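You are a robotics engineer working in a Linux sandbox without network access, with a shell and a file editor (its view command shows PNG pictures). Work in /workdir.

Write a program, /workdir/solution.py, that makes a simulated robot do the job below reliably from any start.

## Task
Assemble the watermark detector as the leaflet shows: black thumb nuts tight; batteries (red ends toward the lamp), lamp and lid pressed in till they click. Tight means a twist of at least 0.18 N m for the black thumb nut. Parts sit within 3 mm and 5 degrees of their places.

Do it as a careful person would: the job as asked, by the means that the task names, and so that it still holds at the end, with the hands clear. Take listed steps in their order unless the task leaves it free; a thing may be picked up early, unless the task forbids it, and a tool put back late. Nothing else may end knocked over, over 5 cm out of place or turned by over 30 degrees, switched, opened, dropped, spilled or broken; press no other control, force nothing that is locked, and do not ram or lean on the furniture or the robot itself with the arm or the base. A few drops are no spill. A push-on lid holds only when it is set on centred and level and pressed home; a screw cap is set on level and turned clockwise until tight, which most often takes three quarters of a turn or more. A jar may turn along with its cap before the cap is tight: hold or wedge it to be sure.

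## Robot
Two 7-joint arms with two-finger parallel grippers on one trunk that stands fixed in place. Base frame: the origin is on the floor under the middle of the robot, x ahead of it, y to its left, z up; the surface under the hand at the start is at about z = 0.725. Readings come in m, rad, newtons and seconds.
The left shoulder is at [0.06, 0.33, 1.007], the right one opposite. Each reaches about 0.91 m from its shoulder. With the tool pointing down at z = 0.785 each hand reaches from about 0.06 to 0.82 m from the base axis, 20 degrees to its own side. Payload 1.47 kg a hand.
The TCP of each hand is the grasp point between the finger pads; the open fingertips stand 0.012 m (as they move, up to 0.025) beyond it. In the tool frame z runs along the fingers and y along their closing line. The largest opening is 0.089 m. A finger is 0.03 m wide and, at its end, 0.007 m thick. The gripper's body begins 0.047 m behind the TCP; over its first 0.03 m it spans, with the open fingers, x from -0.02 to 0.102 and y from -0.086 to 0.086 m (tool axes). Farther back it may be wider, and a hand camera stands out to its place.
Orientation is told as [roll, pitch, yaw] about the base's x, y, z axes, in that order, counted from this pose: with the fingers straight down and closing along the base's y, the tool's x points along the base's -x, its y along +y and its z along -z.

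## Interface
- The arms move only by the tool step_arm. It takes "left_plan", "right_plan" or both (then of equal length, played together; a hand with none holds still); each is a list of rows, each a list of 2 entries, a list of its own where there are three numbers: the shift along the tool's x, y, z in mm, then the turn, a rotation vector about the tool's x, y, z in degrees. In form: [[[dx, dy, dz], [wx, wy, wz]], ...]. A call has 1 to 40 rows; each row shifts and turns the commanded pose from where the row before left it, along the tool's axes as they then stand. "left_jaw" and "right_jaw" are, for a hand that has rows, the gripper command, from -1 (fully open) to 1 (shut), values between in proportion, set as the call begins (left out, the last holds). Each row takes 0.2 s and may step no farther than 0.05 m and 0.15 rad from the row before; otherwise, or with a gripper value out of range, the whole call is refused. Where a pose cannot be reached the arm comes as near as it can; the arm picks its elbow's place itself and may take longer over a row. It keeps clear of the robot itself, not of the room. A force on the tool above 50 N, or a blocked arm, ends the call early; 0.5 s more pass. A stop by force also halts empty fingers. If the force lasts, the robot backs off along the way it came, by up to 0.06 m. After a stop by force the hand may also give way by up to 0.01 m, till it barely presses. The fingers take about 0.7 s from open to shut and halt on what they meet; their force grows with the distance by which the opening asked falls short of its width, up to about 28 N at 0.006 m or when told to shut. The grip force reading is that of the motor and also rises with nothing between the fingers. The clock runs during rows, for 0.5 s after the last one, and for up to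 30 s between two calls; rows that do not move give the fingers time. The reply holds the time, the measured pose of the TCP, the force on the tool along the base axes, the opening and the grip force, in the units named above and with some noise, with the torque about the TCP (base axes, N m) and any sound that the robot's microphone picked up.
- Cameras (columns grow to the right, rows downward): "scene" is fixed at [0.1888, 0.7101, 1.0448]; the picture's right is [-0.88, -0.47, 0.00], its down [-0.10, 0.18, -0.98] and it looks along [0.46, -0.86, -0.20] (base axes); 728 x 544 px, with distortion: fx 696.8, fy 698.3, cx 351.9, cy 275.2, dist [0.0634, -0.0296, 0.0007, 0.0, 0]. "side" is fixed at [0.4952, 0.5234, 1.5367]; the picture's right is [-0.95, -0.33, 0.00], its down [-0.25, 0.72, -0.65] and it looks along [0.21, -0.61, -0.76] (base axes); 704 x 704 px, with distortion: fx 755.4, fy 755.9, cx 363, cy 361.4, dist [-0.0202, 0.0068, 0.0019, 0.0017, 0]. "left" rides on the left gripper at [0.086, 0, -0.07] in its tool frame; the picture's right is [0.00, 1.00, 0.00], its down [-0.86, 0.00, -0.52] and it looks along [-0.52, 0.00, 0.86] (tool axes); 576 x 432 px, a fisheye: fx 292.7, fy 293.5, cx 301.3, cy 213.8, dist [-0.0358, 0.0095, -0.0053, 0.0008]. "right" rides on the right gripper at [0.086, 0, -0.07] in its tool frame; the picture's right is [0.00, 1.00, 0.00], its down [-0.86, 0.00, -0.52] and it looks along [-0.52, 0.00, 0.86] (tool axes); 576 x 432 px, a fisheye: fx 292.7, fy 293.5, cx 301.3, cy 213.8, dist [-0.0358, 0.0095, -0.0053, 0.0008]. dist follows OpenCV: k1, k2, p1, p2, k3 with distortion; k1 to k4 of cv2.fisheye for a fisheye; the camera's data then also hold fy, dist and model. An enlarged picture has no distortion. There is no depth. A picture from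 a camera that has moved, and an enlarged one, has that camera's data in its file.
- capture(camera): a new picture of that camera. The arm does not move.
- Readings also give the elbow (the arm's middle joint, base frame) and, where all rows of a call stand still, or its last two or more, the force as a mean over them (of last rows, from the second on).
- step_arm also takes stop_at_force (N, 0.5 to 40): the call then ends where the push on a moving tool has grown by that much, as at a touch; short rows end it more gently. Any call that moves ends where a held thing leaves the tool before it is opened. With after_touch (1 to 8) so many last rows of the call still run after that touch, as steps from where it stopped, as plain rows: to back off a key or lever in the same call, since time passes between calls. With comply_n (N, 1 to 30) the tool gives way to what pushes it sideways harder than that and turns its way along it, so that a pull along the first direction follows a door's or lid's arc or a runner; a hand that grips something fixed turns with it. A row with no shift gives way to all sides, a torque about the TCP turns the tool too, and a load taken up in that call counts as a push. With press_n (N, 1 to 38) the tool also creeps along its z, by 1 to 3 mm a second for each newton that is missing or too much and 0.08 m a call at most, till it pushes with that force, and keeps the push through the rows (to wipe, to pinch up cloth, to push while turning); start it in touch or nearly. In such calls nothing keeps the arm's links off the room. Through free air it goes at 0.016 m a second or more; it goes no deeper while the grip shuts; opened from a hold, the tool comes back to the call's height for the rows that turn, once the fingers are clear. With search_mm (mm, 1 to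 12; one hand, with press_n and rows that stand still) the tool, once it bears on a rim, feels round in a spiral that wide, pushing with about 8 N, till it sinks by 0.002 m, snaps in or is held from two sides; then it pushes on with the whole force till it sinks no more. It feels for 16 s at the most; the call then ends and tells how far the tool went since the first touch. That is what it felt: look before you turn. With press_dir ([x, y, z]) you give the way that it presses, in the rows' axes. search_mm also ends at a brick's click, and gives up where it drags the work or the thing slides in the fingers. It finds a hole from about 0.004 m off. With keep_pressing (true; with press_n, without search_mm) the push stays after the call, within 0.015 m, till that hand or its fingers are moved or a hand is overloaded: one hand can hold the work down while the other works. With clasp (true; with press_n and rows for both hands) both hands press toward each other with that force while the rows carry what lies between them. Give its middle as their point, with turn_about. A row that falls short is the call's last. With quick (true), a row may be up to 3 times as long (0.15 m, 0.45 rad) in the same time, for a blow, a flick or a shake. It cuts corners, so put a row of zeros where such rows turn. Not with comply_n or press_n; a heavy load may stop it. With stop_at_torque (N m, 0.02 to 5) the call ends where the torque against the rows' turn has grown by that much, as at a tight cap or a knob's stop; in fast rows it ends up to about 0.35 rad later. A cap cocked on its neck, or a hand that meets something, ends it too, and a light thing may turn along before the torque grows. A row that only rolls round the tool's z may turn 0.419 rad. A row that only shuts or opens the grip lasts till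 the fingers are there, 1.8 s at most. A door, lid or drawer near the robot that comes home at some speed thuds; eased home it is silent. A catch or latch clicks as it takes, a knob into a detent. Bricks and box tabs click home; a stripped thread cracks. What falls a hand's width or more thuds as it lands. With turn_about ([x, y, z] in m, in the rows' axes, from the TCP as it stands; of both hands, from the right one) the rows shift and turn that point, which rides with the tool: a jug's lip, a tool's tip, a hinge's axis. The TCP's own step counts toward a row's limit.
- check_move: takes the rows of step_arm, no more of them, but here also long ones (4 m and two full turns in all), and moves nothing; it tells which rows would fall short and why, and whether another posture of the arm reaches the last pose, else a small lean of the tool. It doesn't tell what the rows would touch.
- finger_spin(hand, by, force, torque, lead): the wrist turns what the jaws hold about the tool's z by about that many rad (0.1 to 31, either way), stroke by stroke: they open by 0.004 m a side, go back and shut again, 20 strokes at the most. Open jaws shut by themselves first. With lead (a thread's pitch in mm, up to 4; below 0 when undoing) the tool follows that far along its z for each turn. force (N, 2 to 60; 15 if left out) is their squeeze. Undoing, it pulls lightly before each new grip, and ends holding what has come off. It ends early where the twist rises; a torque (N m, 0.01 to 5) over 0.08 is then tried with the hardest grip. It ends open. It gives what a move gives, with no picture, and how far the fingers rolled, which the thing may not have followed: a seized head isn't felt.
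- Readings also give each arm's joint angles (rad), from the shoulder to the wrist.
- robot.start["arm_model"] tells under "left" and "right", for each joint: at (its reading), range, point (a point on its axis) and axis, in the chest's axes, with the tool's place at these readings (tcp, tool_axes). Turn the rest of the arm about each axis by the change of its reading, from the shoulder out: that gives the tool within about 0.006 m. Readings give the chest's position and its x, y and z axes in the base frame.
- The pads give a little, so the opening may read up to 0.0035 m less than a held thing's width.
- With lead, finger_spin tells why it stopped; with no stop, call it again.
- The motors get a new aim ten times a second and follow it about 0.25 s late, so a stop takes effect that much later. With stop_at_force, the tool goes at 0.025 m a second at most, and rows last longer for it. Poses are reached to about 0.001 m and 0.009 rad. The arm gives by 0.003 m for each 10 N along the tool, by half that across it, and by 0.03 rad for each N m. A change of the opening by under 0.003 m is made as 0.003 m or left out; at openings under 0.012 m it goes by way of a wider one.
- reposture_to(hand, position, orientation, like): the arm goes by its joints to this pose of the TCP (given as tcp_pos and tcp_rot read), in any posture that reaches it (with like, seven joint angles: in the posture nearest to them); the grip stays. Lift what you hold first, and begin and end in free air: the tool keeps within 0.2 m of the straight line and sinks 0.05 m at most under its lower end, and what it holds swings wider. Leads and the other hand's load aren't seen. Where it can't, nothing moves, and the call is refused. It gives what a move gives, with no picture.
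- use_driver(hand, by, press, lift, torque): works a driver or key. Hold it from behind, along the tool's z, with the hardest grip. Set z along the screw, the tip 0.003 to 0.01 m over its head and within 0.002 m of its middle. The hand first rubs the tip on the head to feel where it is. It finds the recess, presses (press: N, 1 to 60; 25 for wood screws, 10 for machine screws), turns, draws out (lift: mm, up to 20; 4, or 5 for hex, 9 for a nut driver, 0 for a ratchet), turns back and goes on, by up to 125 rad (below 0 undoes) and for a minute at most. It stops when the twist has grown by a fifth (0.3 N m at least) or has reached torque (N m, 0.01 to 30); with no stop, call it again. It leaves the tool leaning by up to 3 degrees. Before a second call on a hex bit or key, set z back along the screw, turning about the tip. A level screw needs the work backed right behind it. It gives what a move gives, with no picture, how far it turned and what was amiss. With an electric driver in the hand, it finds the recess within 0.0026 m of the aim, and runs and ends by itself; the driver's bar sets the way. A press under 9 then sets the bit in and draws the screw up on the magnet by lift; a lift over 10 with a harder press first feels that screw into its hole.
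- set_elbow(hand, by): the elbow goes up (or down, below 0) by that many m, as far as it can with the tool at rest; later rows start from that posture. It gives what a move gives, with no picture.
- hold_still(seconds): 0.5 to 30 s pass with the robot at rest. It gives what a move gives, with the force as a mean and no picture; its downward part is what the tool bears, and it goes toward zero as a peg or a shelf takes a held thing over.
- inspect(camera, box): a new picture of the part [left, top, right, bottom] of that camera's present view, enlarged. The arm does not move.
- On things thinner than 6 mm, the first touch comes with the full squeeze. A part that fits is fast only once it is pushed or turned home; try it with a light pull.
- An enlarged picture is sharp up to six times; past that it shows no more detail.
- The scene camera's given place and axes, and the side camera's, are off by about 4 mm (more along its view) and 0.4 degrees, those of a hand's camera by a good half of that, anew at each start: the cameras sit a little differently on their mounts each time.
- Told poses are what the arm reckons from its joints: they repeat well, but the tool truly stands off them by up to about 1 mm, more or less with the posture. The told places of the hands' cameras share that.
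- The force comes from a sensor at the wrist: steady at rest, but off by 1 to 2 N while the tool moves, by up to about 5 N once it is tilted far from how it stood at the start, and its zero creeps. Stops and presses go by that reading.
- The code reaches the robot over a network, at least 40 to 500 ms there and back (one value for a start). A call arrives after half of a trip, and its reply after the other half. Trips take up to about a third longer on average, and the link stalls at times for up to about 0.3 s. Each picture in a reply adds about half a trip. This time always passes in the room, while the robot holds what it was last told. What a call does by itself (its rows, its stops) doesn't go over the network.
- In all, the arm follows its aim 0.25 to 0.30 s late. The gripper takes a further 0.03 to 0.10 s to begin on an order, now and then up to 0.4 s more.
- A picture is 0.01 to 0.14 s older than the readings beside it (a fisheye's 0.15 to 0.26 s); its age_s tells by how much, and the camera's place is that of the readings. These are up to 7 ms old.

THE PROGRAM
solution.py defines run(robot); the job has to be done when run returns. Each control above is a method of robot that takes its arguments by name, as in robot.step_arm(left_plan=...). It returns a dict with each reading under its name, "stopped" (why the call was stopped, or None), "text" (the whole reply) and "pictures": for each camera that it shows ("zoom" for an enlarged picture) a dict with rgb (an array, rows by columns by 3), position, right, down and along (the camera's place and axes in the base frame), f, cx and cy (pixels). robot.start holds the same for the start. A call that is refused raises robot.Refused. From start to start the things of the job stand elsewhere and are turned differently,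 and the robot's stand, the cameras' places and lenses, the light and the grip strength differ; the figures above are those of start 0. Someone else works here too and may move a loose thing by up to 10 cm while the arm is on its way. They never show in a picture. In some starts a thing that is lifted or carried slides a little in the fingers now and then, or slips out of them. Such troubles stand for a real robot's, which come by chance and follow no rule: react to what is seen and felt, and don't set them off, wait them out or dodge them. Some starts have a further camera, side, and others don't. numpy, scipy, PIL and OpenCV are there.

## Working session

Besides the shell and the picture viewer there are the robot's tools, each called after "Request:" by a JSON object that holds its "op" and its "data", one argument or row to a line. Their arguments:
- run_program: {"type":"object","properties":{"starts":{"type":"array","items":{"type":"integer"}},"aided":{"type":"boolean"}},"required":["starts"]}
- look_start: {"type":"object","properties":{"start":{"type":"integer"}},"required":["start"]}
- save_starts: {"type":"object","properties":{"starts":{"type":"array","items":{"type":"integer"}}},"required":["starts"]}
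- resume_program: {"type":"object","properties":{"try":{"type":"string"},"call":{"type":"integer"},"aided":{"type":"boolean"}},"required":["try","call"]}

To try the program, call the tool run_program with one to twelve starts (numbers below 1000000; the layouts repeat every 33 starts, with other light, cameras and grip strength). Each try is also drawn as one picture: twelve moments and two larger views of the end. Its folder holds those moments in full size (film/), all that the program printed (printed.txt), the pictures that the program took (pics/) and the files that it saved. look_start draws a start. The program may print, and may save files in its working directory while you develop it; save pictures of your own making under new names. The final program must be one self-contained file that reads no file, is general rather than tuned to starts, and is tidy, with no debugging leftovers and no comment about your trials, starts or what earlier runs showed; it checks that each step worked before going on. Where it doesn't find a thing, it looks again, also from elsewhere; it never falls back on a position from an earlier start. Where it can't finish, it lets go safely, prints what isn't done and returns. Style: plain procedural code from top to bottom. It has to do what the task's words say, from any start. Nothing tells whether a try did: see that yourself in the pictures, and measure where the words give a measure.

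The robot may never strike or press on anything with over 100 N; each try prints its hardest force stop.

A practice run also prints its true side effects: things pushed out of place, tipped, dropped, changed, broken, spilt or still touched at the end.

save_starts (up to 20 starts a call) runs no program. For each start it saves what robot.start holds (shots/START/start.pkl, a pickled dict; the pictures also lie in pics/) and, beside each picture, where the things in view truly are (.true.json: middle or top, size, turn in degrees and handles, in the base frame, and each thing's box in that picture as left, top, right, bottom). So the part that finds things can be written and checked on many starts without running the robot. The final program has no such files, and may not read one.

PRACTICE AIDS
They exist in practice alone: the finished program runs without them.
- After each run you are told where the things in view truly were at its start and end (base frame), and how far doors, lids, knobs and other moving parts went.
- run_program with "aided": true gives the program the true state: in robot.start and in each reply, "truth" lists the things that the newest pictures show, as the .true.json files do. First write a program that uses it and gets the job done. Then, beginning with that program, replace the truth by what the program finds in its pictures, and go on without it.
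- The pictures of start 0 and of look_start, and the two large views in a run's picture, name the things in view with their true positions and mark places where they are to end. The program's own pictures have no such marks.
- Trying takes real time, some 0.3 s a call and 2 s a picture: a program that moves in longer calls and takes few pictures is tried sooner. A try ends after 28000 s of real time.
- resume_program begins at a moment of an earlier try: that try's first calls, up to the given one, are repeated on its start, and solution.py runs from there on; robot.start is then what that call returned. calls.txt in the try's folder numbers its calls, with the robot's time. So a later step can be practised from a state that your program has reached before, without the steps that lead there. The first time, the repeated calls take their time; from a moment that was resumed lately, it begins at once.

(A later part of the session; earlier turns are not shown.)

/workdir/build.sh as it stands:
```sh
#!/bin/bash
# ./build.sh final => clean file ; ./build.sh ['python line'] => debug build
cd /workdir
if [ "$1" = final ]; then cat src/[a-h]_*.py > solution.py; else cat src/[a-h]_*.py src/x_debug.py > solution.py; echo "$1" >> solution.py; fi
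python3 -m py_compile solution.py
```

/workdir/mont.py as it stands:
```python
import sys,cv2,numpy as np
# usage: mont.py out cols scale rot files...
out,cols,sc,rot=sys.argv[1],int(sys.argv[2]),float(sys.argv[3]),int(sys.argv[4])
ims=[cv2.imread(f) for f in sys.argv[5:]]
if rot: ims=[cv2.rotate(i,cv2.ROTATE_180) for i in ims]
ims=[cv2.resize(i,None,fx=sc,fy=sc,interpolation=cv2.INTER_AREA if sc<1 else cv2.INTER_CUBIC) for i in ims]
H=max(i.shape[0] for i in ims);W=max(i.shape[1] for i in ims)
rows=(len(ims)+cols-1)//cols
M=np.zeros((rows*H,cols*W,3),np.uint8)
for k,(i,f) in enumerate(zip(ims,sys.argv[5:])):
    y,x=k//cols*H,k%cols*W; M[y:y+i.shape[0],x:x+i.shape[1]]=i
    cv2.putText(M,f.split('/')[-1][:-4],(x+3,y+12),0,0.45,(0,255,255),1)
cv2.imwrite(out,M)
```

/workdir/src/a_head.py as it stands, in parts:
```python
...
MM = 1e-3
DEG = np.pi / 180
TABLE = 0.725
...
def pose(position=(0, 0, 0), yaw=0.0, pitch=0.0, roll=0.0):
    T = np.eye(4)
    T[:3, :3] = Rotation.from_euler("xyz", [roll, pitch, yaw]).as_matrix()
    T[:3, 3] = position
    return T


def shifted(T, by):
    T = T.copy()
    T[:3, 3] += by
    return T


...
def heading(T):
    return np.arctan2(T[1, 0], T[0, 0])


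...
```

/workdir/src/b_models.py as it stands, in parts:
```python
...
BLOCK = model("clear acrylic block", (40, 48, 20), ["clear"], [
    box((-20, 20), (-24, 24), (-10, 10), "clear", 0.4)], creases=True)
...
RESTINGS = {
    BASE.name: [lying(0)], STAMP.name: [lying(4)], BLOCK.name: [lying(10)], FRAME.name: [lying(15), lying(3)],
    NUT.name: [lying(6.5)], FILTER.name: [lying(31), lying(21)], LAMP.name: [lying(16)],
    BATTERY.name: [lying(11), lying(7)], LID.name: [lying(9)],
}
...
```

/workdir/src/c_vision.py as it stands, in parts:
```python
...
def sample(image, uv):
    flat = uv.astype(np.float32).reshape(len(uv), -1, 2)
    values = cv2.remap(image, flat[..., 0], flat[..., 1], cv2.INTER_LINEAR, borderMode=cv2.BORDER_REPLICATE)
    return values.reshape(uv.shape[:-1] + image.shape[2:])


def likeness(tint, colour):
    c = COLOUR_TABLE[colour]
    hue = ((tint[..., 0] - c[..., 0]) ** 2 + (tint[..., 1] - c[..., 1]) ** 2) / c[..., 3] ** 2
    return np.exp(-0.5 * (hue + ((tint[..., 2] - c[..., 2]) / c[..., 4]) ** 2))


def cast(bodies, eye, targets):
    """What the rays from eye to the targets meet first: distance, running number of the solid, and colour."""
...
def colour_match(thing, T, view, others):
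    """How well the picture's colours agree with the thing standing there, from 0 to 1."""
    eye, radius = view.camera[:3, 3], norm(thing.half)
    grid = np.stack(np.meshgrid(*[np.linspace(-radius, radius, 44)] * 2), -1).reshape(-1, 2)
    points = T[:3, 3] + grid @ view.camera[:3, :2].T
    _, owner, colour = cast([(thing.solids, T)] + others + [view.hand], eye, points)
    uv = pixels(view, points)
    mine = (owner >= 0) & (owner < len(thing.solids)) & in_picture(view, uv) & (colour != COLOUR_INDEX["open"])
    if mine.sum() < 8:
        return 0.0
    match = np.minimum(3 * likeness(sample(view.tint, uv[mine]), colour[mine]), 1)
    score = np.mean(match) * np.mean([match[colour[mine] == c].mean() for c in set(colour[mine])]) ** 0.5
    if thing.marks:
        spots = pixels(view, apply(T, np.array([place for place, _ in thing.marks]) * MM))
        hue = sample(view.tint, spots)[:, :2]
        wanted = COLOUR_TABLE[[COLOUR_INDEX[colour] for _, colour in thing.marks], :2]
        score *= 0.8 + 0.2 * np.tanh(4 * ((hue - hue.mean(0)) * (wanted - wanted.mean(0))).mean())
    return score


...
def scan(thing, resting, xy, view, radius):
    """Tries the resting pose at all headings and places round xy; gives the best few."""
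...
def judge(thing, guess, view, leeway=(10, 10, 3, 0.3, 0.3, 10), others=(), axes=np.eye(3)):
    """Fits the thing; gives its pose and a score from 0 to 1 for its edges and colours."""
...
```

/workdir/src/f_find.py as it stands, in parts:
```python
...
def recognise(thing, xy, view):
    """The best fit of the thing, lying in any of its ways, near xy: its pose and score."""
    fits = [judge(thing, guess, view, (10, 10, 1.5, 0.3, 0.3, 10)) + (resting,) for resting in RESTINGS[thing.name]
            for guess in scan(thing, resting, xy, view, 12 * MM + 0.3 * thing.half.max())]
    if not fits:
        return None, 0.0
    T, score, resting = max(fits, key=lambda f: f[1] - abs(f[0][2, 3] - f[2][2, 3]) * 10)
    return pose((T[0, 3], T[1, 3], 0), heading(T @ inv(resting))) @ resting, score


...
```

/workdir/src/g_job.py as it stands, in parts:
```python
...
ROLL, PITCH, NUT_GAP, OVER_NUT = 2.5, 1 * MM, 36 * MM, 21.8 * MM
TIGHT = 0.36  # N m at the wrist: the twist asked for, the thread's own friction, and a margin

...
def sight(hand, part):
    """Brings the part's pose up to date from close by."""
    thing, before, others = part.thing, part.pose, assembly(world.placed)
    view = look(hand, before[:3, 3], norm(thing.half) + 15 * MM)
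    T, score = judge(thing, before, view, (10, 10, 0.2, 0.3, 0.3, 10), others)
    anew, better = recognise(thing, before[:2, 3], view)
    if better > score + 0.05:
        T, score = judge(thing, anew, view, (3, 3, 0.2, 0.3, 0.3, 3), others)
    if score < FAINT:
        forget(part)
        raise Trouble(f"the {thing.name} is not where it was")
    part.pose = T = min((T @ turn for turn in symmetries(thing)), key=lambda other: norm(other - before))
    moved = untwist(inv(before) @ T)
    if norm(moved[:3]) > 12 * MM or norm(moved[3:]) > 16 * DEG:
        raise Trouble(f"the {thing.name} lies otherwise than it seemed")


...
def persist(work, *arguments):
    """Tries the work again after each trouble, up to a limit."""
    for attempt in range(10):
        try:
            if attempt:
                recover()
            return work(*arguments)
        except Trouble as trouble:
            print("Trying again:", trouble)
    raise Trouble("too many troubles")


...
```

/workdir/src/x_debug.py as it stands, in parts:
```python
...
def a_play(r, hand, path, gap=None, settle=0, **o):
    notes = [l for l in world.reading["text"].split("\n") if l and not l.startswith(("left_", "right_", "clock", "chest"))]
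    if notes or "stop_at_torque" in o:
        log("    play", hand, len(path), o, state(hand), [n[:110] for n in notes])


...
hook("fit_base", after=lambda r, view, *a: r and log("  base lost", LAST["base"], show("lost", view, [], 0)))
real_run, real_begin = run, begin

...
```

```bash
cd /workdir && cut -c1-250 runs/021_start24/log.txt | head -90
```

```text
[5 #1]     play right 18 {} tcp [ 359.5 -440.4  994.7] F [-0.1, 0.0, 0.0] T [-0.01, -0.01, 0.0] gap 0.0887 j7 -1.87 ["right joints allow a turn about the tool's z of: [6.283, -2.443]"]
[12 #2]     play left 29 {} tcp [ 426.4  211.3 1001.7] F [-0.7, 0.0, 0.4] T [0.0, -0.05, 0.03] gap 0.0887 j7 -0.28 ["left joints allow a turn about the tool's z of: [3.84, -3.84]"]
[12 #3]   wide v001_wide
[12 #4]   recognise v002_rec detector base [0.8] at [459.98  79.28 719.42] 19 base 0.87
[12 #4]   FOUND detector base [459.98  79.28 725.  ] 19
[12 #5]   recognise v003_rec stamp plate [0.79] at [ 459.39 -134.67  725.  ] 124 base None
[12 #5]   FOUND stamp plate [ 459.39 -134.67  729.  ] 124
[12 #6]   recognise v004_rec clear acrylic block [0.34] at [ 357.86 -165.17  732.33] 83 base None
[12 #7]   recognise v005_rec blue clamp frame [0.82 0.84] at [599.84 -71.03 733.27] 116 base None
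[12 #7]   FOUND blue clamp frame [599.84 -71.03 728.  ] 116
[12 #8]   recognise v006_rec black thumb nut [0.66] at [463.29 -34.36 731.76] 0 base None
[12 #8]   FOUND black thumb nut [463.29 -34.36 731.5 ] 0
[12 #9]   recognise v007_rec black thumb nut [0.47] at [ 573.66 -141.13  731.61] -0 base None
[12 #9]   FOUND black thumb nut [ 573.66 -141.13  731.5 ] 0
[12 #10]   recognise v008_rec green filter slide [0.66 0.6 ] at [614.3  289.47 754.99] 65 base None
[12 #10]   FOUND green filter slide [614.3  289.47 756.  ] 65
[12 #11]   recognise v009_rec orange lamp plug [0.32 0.59] at [627.85 128.66 740.12] -96 base None
[12 #11]   FOUND orange lamp plug [627.85 128.66 741.  ] -96
[12 #12]   recognise v010_rec battery [0.63 0.76] at [498.62 334.97 731.4 ] -79 base None
[12 #12]   FOUND battery [498.62 334.97 732.  ] -79
[12 #13]   recognise v011_rec battery [0.66 0.74] at [447.22 325.19 731.76] -79 base None
[12 #13]   FOUND battery [447.22 325.19 732.  ] -79
[12 #14]   recognise v012_rec grey battery lid [0.94] at [367.18 239.95 731.13] 11 base None
[12 #14]   FOUND grey battery lid [367.18 239.95 734.  ] 11
[24 #15]     play left 8 {} tcp [ 626.   169.5 1000.9] F [-1.2, 0.1, 0.4] T [0.0, -0.11, 0.03] gap 0.0887 j7 0.04 ["left joints allow a turn about the tool's z of: [2.967, -3.142]"]
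[24 #16]   wide v013_wide
[24 #17]   recognise v014_rec clear acrylic block [0.34] at [ 360.4  -164.22  732.98] 84 base None
[28 #18]     play left 12 {} tcp [360.  440.2 995. ] F [0.0, -0.1, 0.2] T [0.01, 0.0, -0.01] gap 0.0887 j7 -0.30 ["left joints allow a turn about the tool's z of: [4.363, -4.363]"]
[33 #19]     play right 19 {} tcp [ 625.3 -226.8  999.1] F [-0.3, -0.1, 0.2] T [-0.01, -0.03, 0.01] gap 0.0887 j7 -0.01 ["right joints allow a turn about the tool's z of: [2.967, -2.967]"]
[33 #20]   wide v015_wide
[33 #21]   recognise v016_rec clear acrylic block [0. 0.] at [ 822. -432.  735.] 131 base None
[33 #22]   recognise v017_rec clear acrylic block [0.06 0.05] at [ 884.34 -565.95  734.82] -0 base None
[33 #23]   recognise v018_rec clear acrylic block [0. 0.] at [ 720.5 -417.5  735. ] 92 base None
[33 #24]   recognise v019_rec clear acrylic block [0. 0.] at [ 896.5 -287.5  735. ] 153 base None
[39 #25]     play right 8 {} tcp [ 425.7 -266.3  999.2] F [0.1, 0.0, 0.1] T [-0.01, 0.02, -0.01] gap 0.0887 j7 -0.15 ["right joints allow a turn about the tool's z of: [3.84, -3.84]"]
[39 #26]   wide v020_wide
[39 #27]   recognise v021_rec clear acrylic block [0.84] at [ 354.64 -166.07  733.91] 84 base None
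[39 #27]   FOUND clear acrylic block [ 354.64 -166.07  735.  ] 84
[39 #27]   way None
[39 #27]   way None
[39 #27] STEP 0 stamp plate
[39 #27] CHECKPOINT 0 call 27
[39 #27]   way ('right', np.float64(0.77), 'w', 40, 'grip', array([   0.  ,    0.  ,   21.39,  127.29, -127.29,   -0.  ]), 'part', array([ 459.39, -134.67,  729.  ]), 'goal', None)
[49 #28]     play right 35 {} tcp [423.2  68.6 879.7] F [-0.1, -0.3, 0.1] T [0.03, -0.02, 0.0] gap 0.0887 j7 -2.48 ["right joints allow a turn about the tool's z of: [5.76, -1.047]"]
[54 #30]     play right 16 {} tcp [452.5 116.3 880.2] F [0.0, -0.3, -0.1] T [0.03, 0.0, 0.0] gap 0.0887 j7 -0.93 ["right joints allow a turn about the tool's z of: [4.538, -2.269]"]
[59 #32]     play right 17 {} tcp [499.9  78.3 879.8] F [-0.1, 0.0, 0.0] T [0.0, -0.02, 0.0] gap 0.0887 j7 0.66 ["right joints allow a turn about the tool's z of: [2.793, -4.014]"]
[64 #34]     play right 18 {} tcp [452.2  40.9 880. ] F [0.2, 0.2, 0.0] T [-0.03, 0.02, -0.01] gap 0.0887 j7 2.39 ["right joints allow a turn about the tool's z of: [1.047, -5.76]"]
[64 #35]   calibrated  right ['right'] [ 1.4  -0.98  1.18  0.25  0.12  0.05]
[72 #36]     play right 28 {} tcp [ 460.4 -136.1  800.4] F [0.2, 0.0, 0.2] T [0.0, 0.03, 0.0] gap 0.0699 j7 -0.27 ["right joints allow a turn about the tool's z of: [3.84, -2.967]"]
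[72 #37]   sight  v022_sight stamp plate [0.87 0.87] at [ 460.16 -136.05  729.05] 124 base None
[75 #38]     play right 2 {} tcp [ 461.5 -137.2  780.4] F [0.0, -0.1, 0.0] T [0.01, 0.0, 0.0] gap 0.0521 j7 -0.32 ["right joints allow a turn about the tool's z of: [4.014, -2.967]"]
[77 #39]     play right 6 {'stop_at_force': 6} tcp [ 461.5 -136.7  751.4] F [0.1, 0.1, 0.0] T [-0.02, 0.02, 0.0] gap 0.0521 j7 -0.37 ["right joints allow a turn about the tool's z of: [4.014, -3.665]"]
[78 #40]     play right 1 {'stop_at_force': 12} tcp [ 460.  -136.4  750.5] F [0.3, 0.1, 0.1] T [-0.02, 0.03, 0.0] gap 0.0521 j7 -0.37 ["right joints allow a turn about the tool's z of: [4.014, -3.665]"]
[79 #41]     play right 0 {} tcp [ 460.2 -136.5  750.6] F [0.3, 0.0, 0.0] T [-0.02, 0.02, 0.0] gap 0.0401 j7 -0.37 ["right joints allow a turn about the tool's z of: [4.014, -3.665]"]
[79 #41]   closed tcp [ 460.2 -136.5  750.6] F [0.3, 0.0, 0.0] T [-0.02, 0.02, 0.0] gap 0.0401 j7 -0.37
[81 #42]     play right 4 {} tcp [ 459.6 -136.2  770.7] F [0.0, 0.0, -0.5] T [0.0, -0.01, 0.0] gap 0.0401 j7 -0.33 ["right joints allow a turn about the tool's z of: [4.014, -2.967]"]
[83 #43]     play right 24 {} tcp [ 468.6 -102.5  875.2] F [0.4, 0.1, 0.0] T [-0.02, 0.05, 0.01] gap 0.0 j7 0.10 ["right joints allow a turn about the tool's z of: [2.967, -3.142]", 'heard: thud', 'stopped in row 6 (right hand): the held thing left t
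[83 #43] PRINT Trying again: the right hand was stopped on its way (stopped in row 6 (right hand): the held thing left the tool; the commanded pose is now the measured one)
[84 #44]     play right 0 {} tcp [ 468.5 -102.6  875.3] F [0.1, 0.1, 0.1] T [-0.02, 0.01, 0.0] gap 0.008 j7 0.10 ["right joints allow a turn about the tool's z of: [2.967, -3.142]"]
[86 #45]     play right 1 {} tcp [ 468.5 -102.6  875.3] F [0.1, 0.0, 0.1] T [-0.01, 0.01, 0.0] gap 0.008 j7 0.10 ["right joints allow a turn about the tool's z of: [2.967, -3.142]"]
[86 #45] STEP 0 stamp plate
[89 #46]     play right 9 {} tcp [ 337.6 -119.   900. ] F [0.1, 0.2, 0.0] T [-0.02, 0.0, -0.01] gap 0.0887 j7 0.60 ["right joints allow a turn about the tool's z of: [3.491, -4.189]"]
[89 #47]   wide v023_wide
[89 #48]   recognise v024_rec stamp plate [0.47] at [ 462.67 -124.89  725.95] 120 base None
[89 #48]   FOUND stamp plate [ 462.67 -124.89  729.  ] 120
[89 #48]   way ('right', np.float64(0.77), 'w', 40, 'grip', array([   0.  ,    0.  ,   21.39,  127.29, -127.29,   -0.  ]), 'part', array([ 462.67, -124.89,  729.  ]), 'goal', None)
[89 #48]   calibrated  right ['right'] [ 1.4  -0.98  1.18  0.25  0.12  0.05]
[94 #49]     play right 12 {} tcp [ 462.2 -125.   800. ] F [0.2, -0.2, 0.1] T [0.02, 0.03, -0.01] gap 0.0699 j7 -0.21 ["right joints allow a turn about the tool's z of: [3.84, -2.967]"]
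[94 #50]   sight  v025_sight stamp plate [0.87 0.86] at [ 460.09 -124.27  729.13] 120 base None
[96 #51]     play right 2 {} tcp [ 460.1 -124.6  780.5] F [0.2, -0.1, 0.1] T [0.01, 0.02, 0.0] gap 0.0521 j7 -0.24 ["right joints allow a turn about the tool's z of: [3.84, -2.967]"]
[99 #52]     play right 6 {'stop_at_force': 6} tcp [ 459.9 -125.   751.6] F [0.2, -0.1, 0.2] T [0.0, 0.02, 0.0] gap 0.0521 j7 -0.29 ["right joints allow a turn about the tool's z of: [3.84, -3.665]"]
[100 #53]     play right 1 {'stop_at_force': 12} tcp [ 460.4 -123.2  750.6] F [0.2, -0.1, 0.1] T [0.01, 0.01, 0.0] gap 0.0521 j7 -0.29 ["right joints allow a turn about the tool's z of: [3.84, -3.665]"]
[101 #54]     play right 1 {'stop_at_force': 12} tcp [ 459.8 -124.8  750.6] F [0.3, 0.1, 0.2] T [-0.02, 0.04, -0.01] gap 0.0521 j7 -0.29 ["right joints allow a turn about the tool's z of: [3.84, -3.665]"]
[103 #55]     play right 0 {} tcp [ 459.9 -124.8  750.7] F [0.3, 0.0, 0.2] T [-0.01, 0.04, 0.0] gap 0.0401 j7 -0.29 ["right joints allow a turn about the tool's z of: [3.84, -3.665]"]
[103 #55]   closed tcp [ 459.9 -124.8  750.7] F [0.3, 0.0, 0.2] T [-0.01, 0.04, 0.0] gap 0.0401 j7 -0.29
[105 #56]     play right 4 {} tcp [ 459.9 -124.8  770.8] F [0.1, 0.0, -0.6] T [0.0, 0.0, 0.0] gap 0.0401 j7 -0.26 ["right joints allow a turn about the tool's z of: [3.84, -3.665]"]
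[110 #57]     play right 23 {} tcp [517.7 100.7 818.4] F [0.2, 0.1, -0.4] T [-0.02, 0.03, 0.01] gap 0.0401 j7 1.71 ["right joints allow a turn about the tool's z of: [1.571, -5.411]"]
[110 #58]   measure  v026_measure stamp plate [0.83 0.82 0.82 0.35 0.82 0.37] at [518.2  101.22 797.2 ] 19 base 0.8 held [-0.28 -0.65 -0.19 -0.07 -0.12  0.1 ] base [459.34  79.79 724.97  19.72]
[113 #59]     play right 3 {} tcp [517.6  99.8 798. ] F [0.0, 0.0, -0.3] T [-0.01, 0.0, 0.01] gap 0.0401 j7 1.70 ["right joints allow a turn about the tool's z of: [1.571, -5.411]"]
[113 #60]   measure  v027_measure stamp plate [0.8  0.8  0.8  0.34 0.8  0.31] at [518.16 100.21 776.98] 19 base 0.82 held [-0.22 -0.67 -0.37 -0.07  0.05  0.13] base [459.51  79.79 724.89  19.78]
[116 #61]     play right 2 {'stop_at_force': 10} tcp [517.7 100.  790.9] F [0.1, -0.1, -0.4] T [0.01, 0.01, -0.01] gap 0.0401 j7 1.69 ["right joints allow a turn about the tool's z of: [1.571, -5.411]"]
[116 #62]   measure  v028_measure stamp plate [0.69 0.71 0.71 0.34 0.71 0.35] at [518.08 100.12 770.37] 20 base 0.76 held [-0.27 -0.4  -0.57 -0.12  0.05  0.17] base [459.24  80.02 724.96  19.7 ]
[118 #63]     play right 1 {'stop_at_force': 12} tcp [517.8 100.  790.9] F [0.2, -0.1, -0.4] T [0.0, 0.01, 0.0] gap 0.0401 j7 1.70 ["right joints allow a turn about the tool's z of: [1.571, -5.411]"]
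[119 #64]     play right 1 {'stop_at_force': 12} tcp [518.1 101.4 790.9] F [0.1, 0.0, -0.3] T [0.0, 0.01, 0.0] gap 0.0401 j7 1.69 ["right joints allow a turn about the tool's z of: [1.571, -5.411]"]
[120 #65]     play right 1 {'stop_at_force': 12} tcp [517.4 101.  789.6] F [0.0, 0.0, -0.4] T [-0.01, 0.0, 0.0] gap 0.0401 j7 1.69 ["right joints allow a turn about the tool's z of: [1.571, -5.411]"]
[121 #66]     play right 1 {'stop_at_force': 12} tcp [517.9 100.4 790.8] F [0.0, 0.1, -0.4] T [-0.02, 0.0, 0.01] gap 0.0401 j7 1.70 ["right joints allow a turn about the tool's z of: [1.571, -5.411]"]
[122 #67]     play right 1 {'stop_at_force': 12} tcp [518.  100.4 790.6] F [0.1, 0.1, -0.4] T [-0.01, 0.01, 0.0] gap 0.0401 j7 1.69 ["right joints allow a turn about the tool's z of: [1.571, -5.411]"]
[124 #68]     play right 1 {'stop_at_force': 12} tcp [517.3 101.1 789.3] F [0.2, 0.0, -0.4] T [0.0, 0.01, 0.0] gap 0.0401 j7 1.69 ["right joints allow a turn about the tool's z of: [1.571, -5.411]"]
[125 #69]     play right 11 {'stop_at_force': 5} tcp [518.2 100.8 786.4] F [-0.2, -0.4, 0.3] T [-0.01, -0.01, -0.02] gap 0.0401 j7 1.69 ["right joints allow a turn about the tool's z of: [1.571, -5.411]", 'stopped in row 4 (right hand): the force on 
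[125 #69]   lowered True (0.021,) tcp [518.2 100.8 786.4] F [-0.2, -0.4, 0.3] T [-0.01, -0.01, -0.02] gap 0.0401 j7 1.69 [ 0.41 -0.05 14.62 -0.05  0.    0.13]
```

```bash
cd /workdir && sed -i 's/if l and not l.startswith(("left_", "right_", "clock", "chest"))\]/if l and "joints allow" not in l and not l.startswith(("left_", "right_", "clock", "chest"))]/' src/x_debug.py && grep -v "play\|recognise\|wide" runs/021_start24/log.txt | sed -n 28,75p | cut -c1-260; echo; grep -v "play\|recognise\|wide" runs/021_start0/log.txt | head -50 | cut -c1-260
```

```text
[113 #60]   measure  v027_measure stamp plate [0.8  0.8  0.8  0.34 0.8  0.31] at [518.16 100.21 776.98] 19 base 0.82 held [-0.22 -0.67 -0.37 -0.07  0.05  0.13] base [459.51  79.79 724.89  19.78]
[116 #62]   measure  v028_measure stamp plate [0.69 0.71 0.71 0.34 0.71 0.35] at [518.08 100.12 770.37] 20 base 0.76 held [-0.27 -0.4  -0.57 -0.12  0.05  0.17] base [459.24  80.02 724.96  19.7 ]
[125 #69]   lowered True (0.021,) tcp [518.2 100.8 786.4] F [-0.2, -0.4, 0.3] T [-0.01, -0.01, -0.02] gap 0.0401 j7 1.69 [ 0.41 -0.05 14.62 -0.05  0.    0.13]
[128 #72]   measure  v029_measure stamp plate [0.7  0.71 0.71 0.34 0.71 0.34] at [517.72 100.35 770.06] 19 base 0.78 held [ 0.52 -0.33 -0.58 -0.14  0.21  0.28] base [459.28  79.7  724.89  19.73]
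[137 #79]   lowered True (0.021,) tcp [518.3 101.1 786.6] F [-0.2, -0.5, 0.4] T [-0.03, -0.01, -0.02] gap 0.0401 j7 1.69 [ 0.56 -0.38 14.9  -0.21  0.14 -0.  ]
[140 #82]   measure  v030_measure stamp plate [0.74 0.74 0.74 0.29 0.74 0.31] at [517.86 100.62 770.24] 20 base 0.76 held [ 0.3  -0.25 -0.57 -0.02  0.3   0.14] base [459.28  79.8  724.93  19.7 ]
[150 #89]   lowered True (0.021,) tcp [518.5 100.6 786.8] F [-0.7, -0.3, 0.2] T [-0.03, -0.01, -0.02] gap 0.0401 j7 1.69 [ 0.46 -0.68 15.05 -0.02  0.14 -0.05]
[153 #92]   measure  v031_measure stamp plate [0.78 0.78 0.78 0.28 0.78 0.27] at [518.72 101.92 770.07] 20 base 0.77 held [-0.02 -0.59 -0.66 -0.09  0.23  0.13] base [459.29  80.12 724.91  19.72]
[164 #99]   lowered True (0.021,) tcp [517.6 100.4 772.2] F [0.9, -0.6, 0.8] T [-0.04, -0.03, -0.04] gap 0.0401 j7 1.68 [-0.17 -0.61  0.56 -0.12 -0.03  0.27]
[169 #103]   seat_height 0.6293 v032_seat stamp plate [0.89 0.89] at [518.21 100.95 750.89] 20 base 0.82
[169 #103] STEP 1 clear acrylic block
[169 #103] CHECKPOINT 1 call 103
[169 #103]   way ('right', np.float64(0.56), 'w', 40, 'grip', array([   0.  ,   -2.78,   23.96, -119.28,  119.28,   15.7 ]), 'part', array([ 354.64, -166.07,  735.  ]), 'goal', None)
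[169 #103]   calibrated  right ['right'] [ 1.4  -0.98  1.18  0.25  0.12  0.05]
[174 #105]   sight  v033_sight clear acrylic block [1. 1.] at [ 357.18 -168.79  734.59] 84 base None
[180 #108]   closed tcp [ 360.2 -169.6  759.4] F [0.1, -0.1, 0.4] T [0.0, -0.01, 0.0] gap 0.0401 j7 0.22
[186 #111]   measure  v034_measure clear acrylic block [0.58 0.59 0.59 0.22 0.59 0.24] at [519.17 101.49 802.53] 19 base 0.96 held [ 0.35 -0.72  0.51  0.08 -0.83  0.13] base [459.66  79.39 724.83  19.66]
[189 #113]   measure  v035_measure clear acrylic block [0.38 0.38 0.37 0.14 0.37 0.16] at [518.58 100.19 782.91] 20 base 0.91 held [ 0.05 -0.57  0.44 -0.06 -0.84  0.12] base [459.5   79.46 725.06  19.62]
[191 #115]   measure  v036_measure clear acrylic block [0.4  0.39 0.4  0.12 0.4  0.22] at [518.32 100.57 776.3 ] 20 base 0.88 held [-0.73 -0.37  0.51 -0.11 -0.16  0.08] base [459.3   79.41 725.06  19.64]
[199 #120]   lowered False (0.013000000000000001,) tcp [519.3  97.5 789.1] F [-1.4, 1.6, 2.8] T [0.06, 0.01, -0.04] gap 0.0401 j7 1.43 [ 0.48  0.51 -0.21  0.05 -0.04 -0.01]
[219 #128]   seat_height FAILED v037_seat clear acrylic block [0.35 0.15 0.34 0.19 0.19 0.19] at [518.69 100.51 764.56] 20 base 0.86
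[219 #128] PRINT Trying again: the clear acrylic block does not sit in its place
[223 #130] STEP 1 clear acrylic block
[223 #130]   way ('left', np.float64(0.75), 'w', 40, 'grip', array([  -0.41,   -1.64,   25.44, -120.46,  120.16,   12.13]), 'part', array([518.85, 100.91, 765.5 ]), 'goal', None)
[249 #139]   calibrated  left ['right', 'left'] [-0.07  1.23 -4.42  0.15  0.04  0.03]
[255 #141]   sight FAILED v038_sight clear acrylic block [0.08 0.02 0.03] at [518.68 100.39 765.48] 20 base None
[255 #141] PRINT Trying again: the clear acrylic block is not where it was
[258 #143] STEP 1 clear acrylic block
[358 #232] PRINT Trying again: found no clear acrylic block
[363 #234] STEP 1 clear acrylic block
[466 #324] PRINT Trying again: found no clear acrylic block
[471 #326] STEP 1 clear acrylic block
[574 #416] PRINT Trying again: found no clear acrylic block
[579 #418] STEP 1 clear acrylic block
[682 #508] PRINT Trying again: found no clear acrylic block
[687 #510] STEP 1 clear acrylic block
[790 #600] PRINT Trying again: found no clear acrylic block
[795 #602] STEP 1 clear acrylic block
[899 #692] PRINT Trying again: found no clear acrylic block
[904 #694] STEP 1 clear acrylic block
[1006 #784] PRINT Trying again: found no clear acrylic block
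[1012 #786] STEP 1 clear acrylic block
[1114 #876] PRINT Trying again: found no clear acrylic block
[1114 #876] PRINT Not done: clear acrylic block, blue clamp frame, black thumb nut, black thumb nut, green filter slide, orange lamp plug, battery, battery, grey battery lid
[1123 #879] real seconds 1142.7193

[11 #4]   FOUND detector base [710.94 -28.63 725.  ] 61
[11 #15]   FOUND black thumb nut [510.18  18.02 731.5 ] -1
[11 #16]   FOUND black thumb nut [ 539.43 -150.23  731.5 ] 0
[11 #20]   FOUND orange lamp plug [592.28 142.68 741.  ] -43
[11 #21]   FOUND battery [724.48 257.47 736.  ] -118
[11 #22]   FOUND battery [771.1  233.24 736.  ] -118
[11 #23]   FOUND grey battery lid [513.21 113.91 734.  ] 26
[23 #26]   FOUND stamp plate [ 618.39 -219.23  729.  ] 103
[23 #31]   FOUND green filter slide [748.21 146.17 756.  ] 80
[35 #35]   FOUND clear acrylic block [ 683.96 -345.13  735.  ] 59
[35 #36]   FOUND blue clamp frame [ 721.68 -243.6   740.  ] 94
[39 #38]   way ('right', np.float64(0.5), 'w', 40, 'grip', array([-69.5 ,   0.  ,  47.69, 180.01,  -0.  ,   0.  ]), 'part', None, 'goal', (array([630.94,  -8.63]), 106))
[63 #46]   calibrated  right ['right'] [-0.72  0.93  0.43 -0.19  0.06 -0.01]
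[74 #52]   closed tcp [674.5 -87.1 773.1] F [-1.3, -1.5, 1.4] T [-0.05, 0.13, -0.05] gap 0.04 j7 -0.54
[88 #57]   slid [630.49  -9.26 724.65 105.63] 0.93 v033_slid
[88 #57]   way None
[88 #57] STEP 0 stamp plate
[88 #57] CHECKPOINT 0 call 57
[88 #57]   way ('right', np.float64(0.39), 'w', 40, 'grip', array([   0.  ,    0.  ,   21.39,  127.29, -127.29,   -0.  ]), 'part', array([ 618.39, -219.23,  729.  ]), 'goal', None)
[88 #57]   calibrated  right ['right'] [-0.72  0.93  0.43 -0.19  0.06 -0.01]
[92 #59]   sight  v034_sight stamp plate [0.85 0.85] at [ 616.27 -217.23  728.71] 103 base None
[98 #62]   closed tcp [ 616.6 -216.9  750.9] F [-0.6, 0.4, -0.3] T [-0.06, -0.08, 0.0] gap 0.04 j7 0.07
[103 #65]   measure  v035_measure stamp plate [0.84 0.8  0.8  0.42 0.8  0.41] at [613.48  50.71 796.82] 106 base 0.83 held [-0.33  0.03  0.29  0.06 -0.07 -0.14] base [630.83  -9.66 724.74 105.94]
[106 #67]   measure  v036_measure stamp plate [0.83 0.81 0.81 0.47 0.81 0.45] at [613.29  50.43 777.45] 106 base 0.82 held [-0.42  0.21  0.06  0.08 -0.04 -0.19] base [630.52  -9.86 724.99 105.7 ]
[108 #69]   measure  v037_measure stamp plate [0.79 0.79 0.78 0.42 0.79 0.43] at [613.33  50.53 770.19] 106 base 0.85 held [-0.41  0.17  0.02  0.17  0.08 -0.22] base [630.63  -9.47 725.05 105.78]
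[117 #76]   lowered False (0.021,) tcp [614.7  51.5 773.1] F [-1.8, -0.9, 3.1] T [-0.03, -0.05, -0.03] gap 0.04 j7 0.45 [ 0.32 -0.83  0.64  0.04  0.06 -0.06]
[122 #80]   seat_height 0.0282 v038_seat stamp plate [0.96 0.96] at [613.54  51.14 750.47] 106 base 0.82
[122 #80] STEP 1 clear acrylic block
[122 #80] CHECKPOINT 1 call 80
[122 #80]   way ('right', np.float64(0.31), 'w', 40, 'grip', array([  -0.  ,    0.  ,   20.89,  127.29, -127.29,   -0.  ]), 'part', array([ 683.96, -345.13,  735.  ]), 'goal', None)
[122 #80]   calibrated  right ['right'] [-0.72  0.93  0.43 -0.19  0.06 -0.01]
[127 #82]   sight  v039_sight clear acrylic block [0.97 0.98] at [ 680.85 -345.14  734.56] 59 base None
[135 #88]   closed tcp [ 680.4 -345.7  755.8] F [0.0, 0.0, -0.2] T [-0.01, -0.01, 0.0] gap 0.04 j7 0.53
[142 #91]   measure  v040_measure clear acrylic block [0.49 0.53 0.53 0.23 0.53 0.21] at [612.12  49.95 802.52] 106 base 0.93 held [ 0.69 -0.09  0.32 -0.01 -0.27  0.01] base [630.53  -9.58 724.8  105.88]
[144 #93]   measure  v041_measure clear acrylic block [0.44 0.42 0.42 0.09 0.42 0.14] at [612.34  50.59 783.61] 106 base 0.89 held [ 0.11 -0.32  0.41 -0.03 -0.42 -0.13] base [630.56  -9.61 724.82 105.93]
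[146 #95]   measure  v042_measure clear acrylic block [0.46 0.42 0.18 0.41 0.42 0.19] at [612.44  50.74 776.36] 106 base 0.82 held [ 0.24 -0.15  0.55 -0.02 -0.64 -0.15] base [630.47  -9.62 724.85 105.77]
[154 #102]   lowered False (0.013000000000000001,) tcp [613.6  50.8 785.9] F [-1.6, -1.0, 2.7] T [-0.04, 0.09, -0.02] gap 0.04 j7 0.45 [ 0.41 -0.25 -0.39  0.47 -0.1  -0.23]
[172 #110]   seat_height FAILED v043_seat clear acrylic block [0.34 0.34 0.34 0.35 0.35 0.14] at [614.43  50.81 764.41] 106 base 0.86
[172 #110] PRINT Trying again: the clear acrylic block does not sit in its place
[175 #112] STEP 1 clear acrylic block
[175 #112]   way ('left', np.float64(0.8), 'w', 40, 'grip', array([  0.65,   2.24,  25.03, 120.39, 120.84, -16.13]), 'part', array([614.43,  50.81, 764.41]), 'goal', None)
[200 #121]   calibrated  left ['right', 'left'] [-2.18  1.26  2.24 -0.29  0.12  0.09]
[203 #123]   sight FAILED v044_sight clear acrylic block [0.1  0.03 0.04] at [613.38  51.01 764.48] 106 base None
[203 #123] PRINT Trying again: the clear acrylic block is not where it was
[206 #125] STEP 1 clear acrylic block
[292 #214] PRINT Trying again: found no clear acrylic block
[296 #216] STEP 1 clear acrylic block
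[380 #306] PRINT Trying again: found no clear acrylic block
[384 #308] STEP 1 clear acrylic block
[467 #397] PRINT Trying again: found no clear acrylic block
```

```bash
cd /workdir/runs/021_start24 && python3 ../../mont.py /tmp/m.png 3 0.9 0 v028* v031_*.jpg v032_*.jpg v034_*.jpg v036_*.jpg v037_*.jpg 2>&1 | tail -1; python3 ../../mont.py /tmp/m.png 3 0.9 0 v028*.jpg v031_*.jpg v032_*.jpg v034_*.jpg v036_*.jpg v037_*.jpg
```

```text
(no output)
```

View /tmp/m.png

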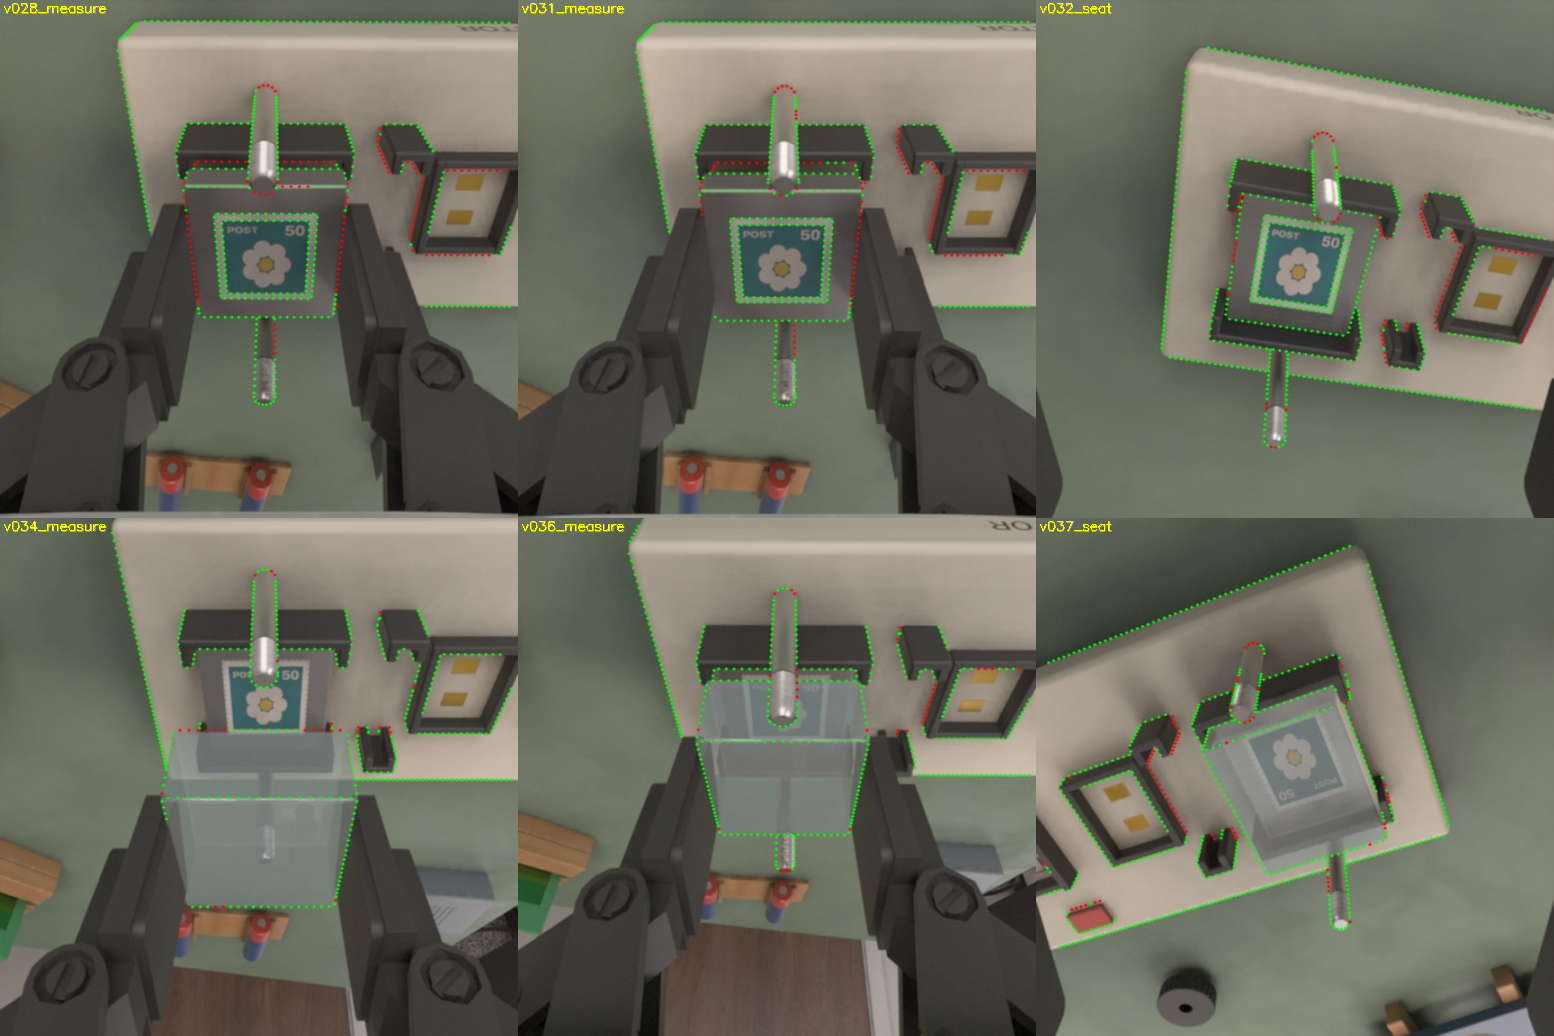

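```bash
cd /workdir; ls -la --time-style=full-iso runs/021_start24 | sed -n '2,8p'; ls -la --time-style=full-iso runs/021_start0 | sed -n '2,8p'; du -sh runs/021_start24 runs; df -h /workdir | tail -1; cd runs/021_start24;  python3 ../../mont.py /tmp/m.png 4 0.7 0 v004*.jpg v005_*.jpg v007_*.jpg v010_*.jpg v001_*.jpg v023_*.jpg v024_*.jpg v014*.jpg
```

```text
drwxr-xr-x  4 agent agent   36864 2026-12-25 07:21:51.314109690 +0000 .
drwxr-xr-x 33 agent agent    4096 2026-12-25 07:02:19.326162322 +0000 ..
-rw-r--r--  1 agent agent   17796 1970-01-01 00:00:00.000000000 +0000 calls.txt
-rw-r--r--  1 agent agent 1650326 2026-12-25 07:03:11.158159995 +0000 cp_0.pk
-rw-r--r--  1 agent agent 1650181 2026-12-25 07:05:12.478461444 +0000 cp_1.pk
drwxr-xr-x  2 agent agent    4096 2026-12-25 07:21:51.202109695 +0000 film
-rw-r--r--  1 agent agent 1445532 1970-01-01 00:00:00.000000000 +0000 film.png
drwxr-xr-x  4 agent agent   36864 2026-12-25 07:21:13.074111407 +0000 .
drwxr-xr-x 33 agent agent    4096 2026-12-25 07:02:19.326162322 +0000 ..
-rw-r--r--  1 agent agent   17234 1970-01-01 00:00:00.000000000 +0000 calls.txt
-rw-r--r--  1 agent agent 1650659 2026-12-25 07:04:10.808162592 +0000 cp_0.pk
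-rw-r--r--  1 agent agent 1650451 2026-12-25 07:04:47.886155651 +0000 cp_1.pk
drwxr-xr-x  2 agent agent    4096 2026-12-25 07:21:12.954111412 +0000 film
-rw-r--r--  1 agent agent 1446267 1970-01-01 00:00:00.000000000 +0000 film.png
456M	runs/021_start24
1.2G	runs
/dev/vda        252G  3.2G   78G   4% /
```

View /tmp/m.png

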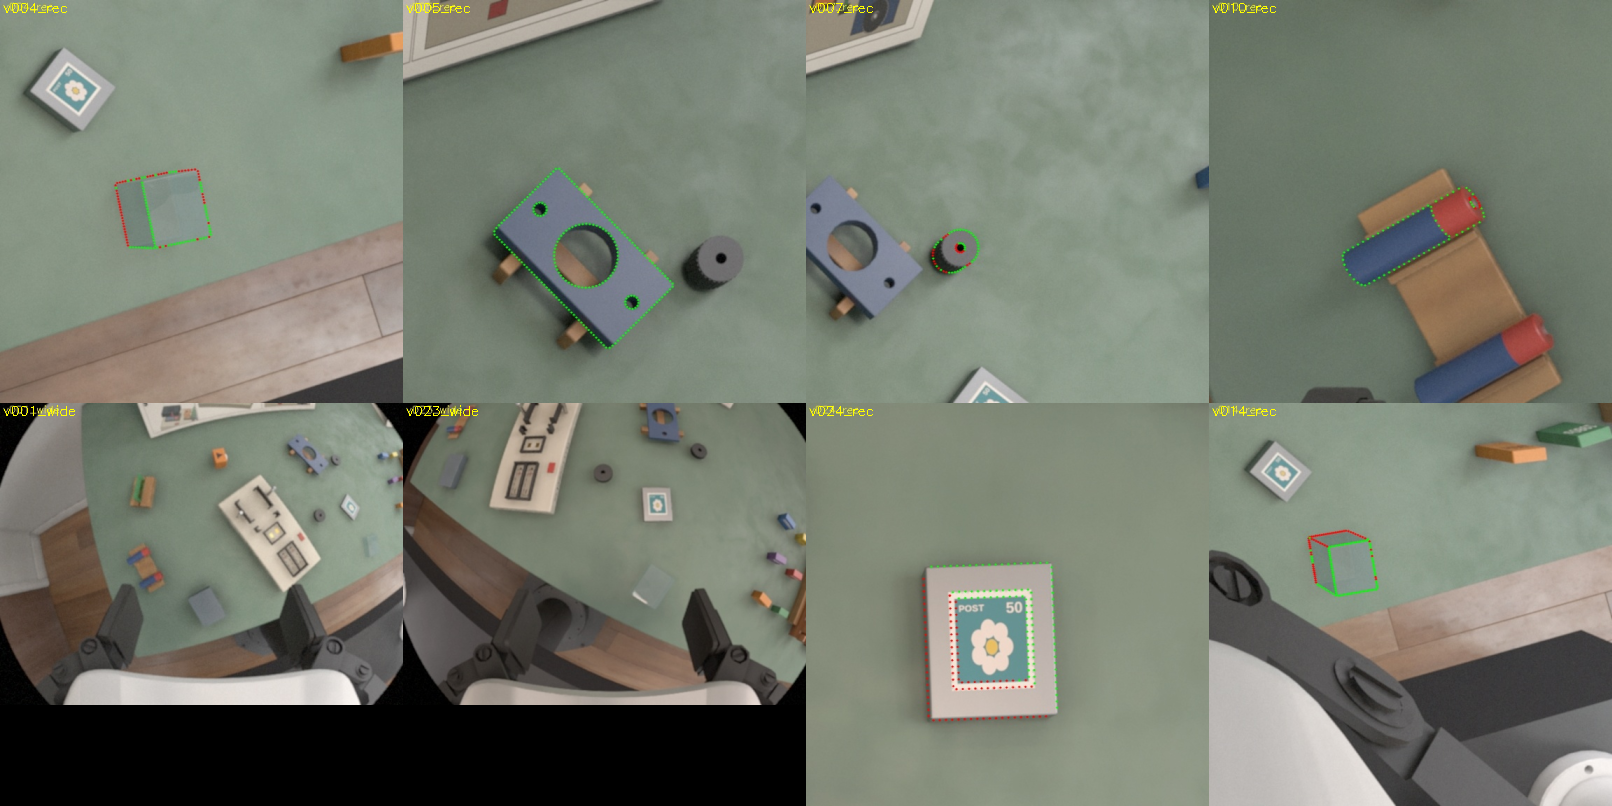

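```bash
cd /workdir && cat > sub.py <<'EOF'
def sub(path, old, new, count=1):
    path='/workdir/src/'+path if not path.startswith('/') else path
    s=open(path).read()
    assert old in s, (path, old)
    open(path,'w').write(s.replace(old,new,count))
EOF
python3 - <<'EOF'
from sub import sub
sub('c_vision.py','''    match = np.minimum(3 * likeness(sample(view.tint, uv[mine]), colour[mine]), 1)
''','''    match = np.minimum(3 * likeness(sample(view.tint, uv[mine]), colour[mine]), 1)
    if thing is BLOCK:
        match[cast(others, eye, points[mine])[1] >= 0] = 1
''')
sub('f_find.py','''    fits = [judge(thing, guess, view, (10, 10, 1.5, 0.3, 0.3, 10)) + (resting,) for resting in RESTINGS[thing.name]
            for guess in scan(thing, resting, xy, view, 12 * MM + 0.3 * thing.half.max())]
    if not fits:
        return None, 0.0
    T, score, resting = max(fits, key=lambda f: f[1] - abs(f[0][2, 3] - f[2][2, 3]) * 10)
    return pose((T[0, 3], T[1, 3], 0), heading(T @ inv(resting))) @ resting, score
''','''    doubt, leeway = 0.015 * norm(view.camera[:3, 3] - np.r_[xy, TABLE]), (10, 10, 1.5, 0.3, 0.3, 10)
    best, found = -np.inf, (None, 0.0)
    for resting in RESTINGS[thing.name]:
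        for guess in scan(thing, resting, xy, view, 12 * MM + 0.3 * thing.half.max()):
            T, score = judge(thing, guess, view, leeway)
            if 0.2 < score < 0.6:
                T, score = max([(T, score)] + [judge(thing, shifted(guess, np.array([x, y, 0]) * MM), view, leeway)
                                               for x, y in product((-2, 2), repeat=2)], key=lambda f: f[1])
            merit = score - 0.05 * ((T[2, 3] - resting[2, 3]) / doubt) ** 2
            merit -= 0.1 * (resting is not RESTINGS[thing.name][0])
            if merit > best:
                best, found = merit, (pose((T[0, 3], T[1, 3], 0), heading(T @ inv(resting))) @ resting, score)
    return found
''')
sub('g_job.py','''    if norm(moved[:3]) > 12 * MM or norm(moved[3:]) > 16 * DEG:''','''    if norm(moved[:3]) > 12 * MM or norm(moved[3:]) > 16 * DEG or abs(T[2, 3] - before[2, 3]) > 2.5 * MM:''')
sub('g_job.py','for attempt in range(10):','for attempt in range(ATTEMPTS):')
sub('g_job.py','TIGHT = 0.36','ATTEMPTS = 10\nTIGHT = 0.36')
sub('x_debug.py','real_run, real_begin','ATTEMPTS = 4\nreal_run, real_begin')
EOF
rm -rf runs/021*/pics runs/021*/v[1-9]*; ./build.sh
```

```text
(no output)
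```

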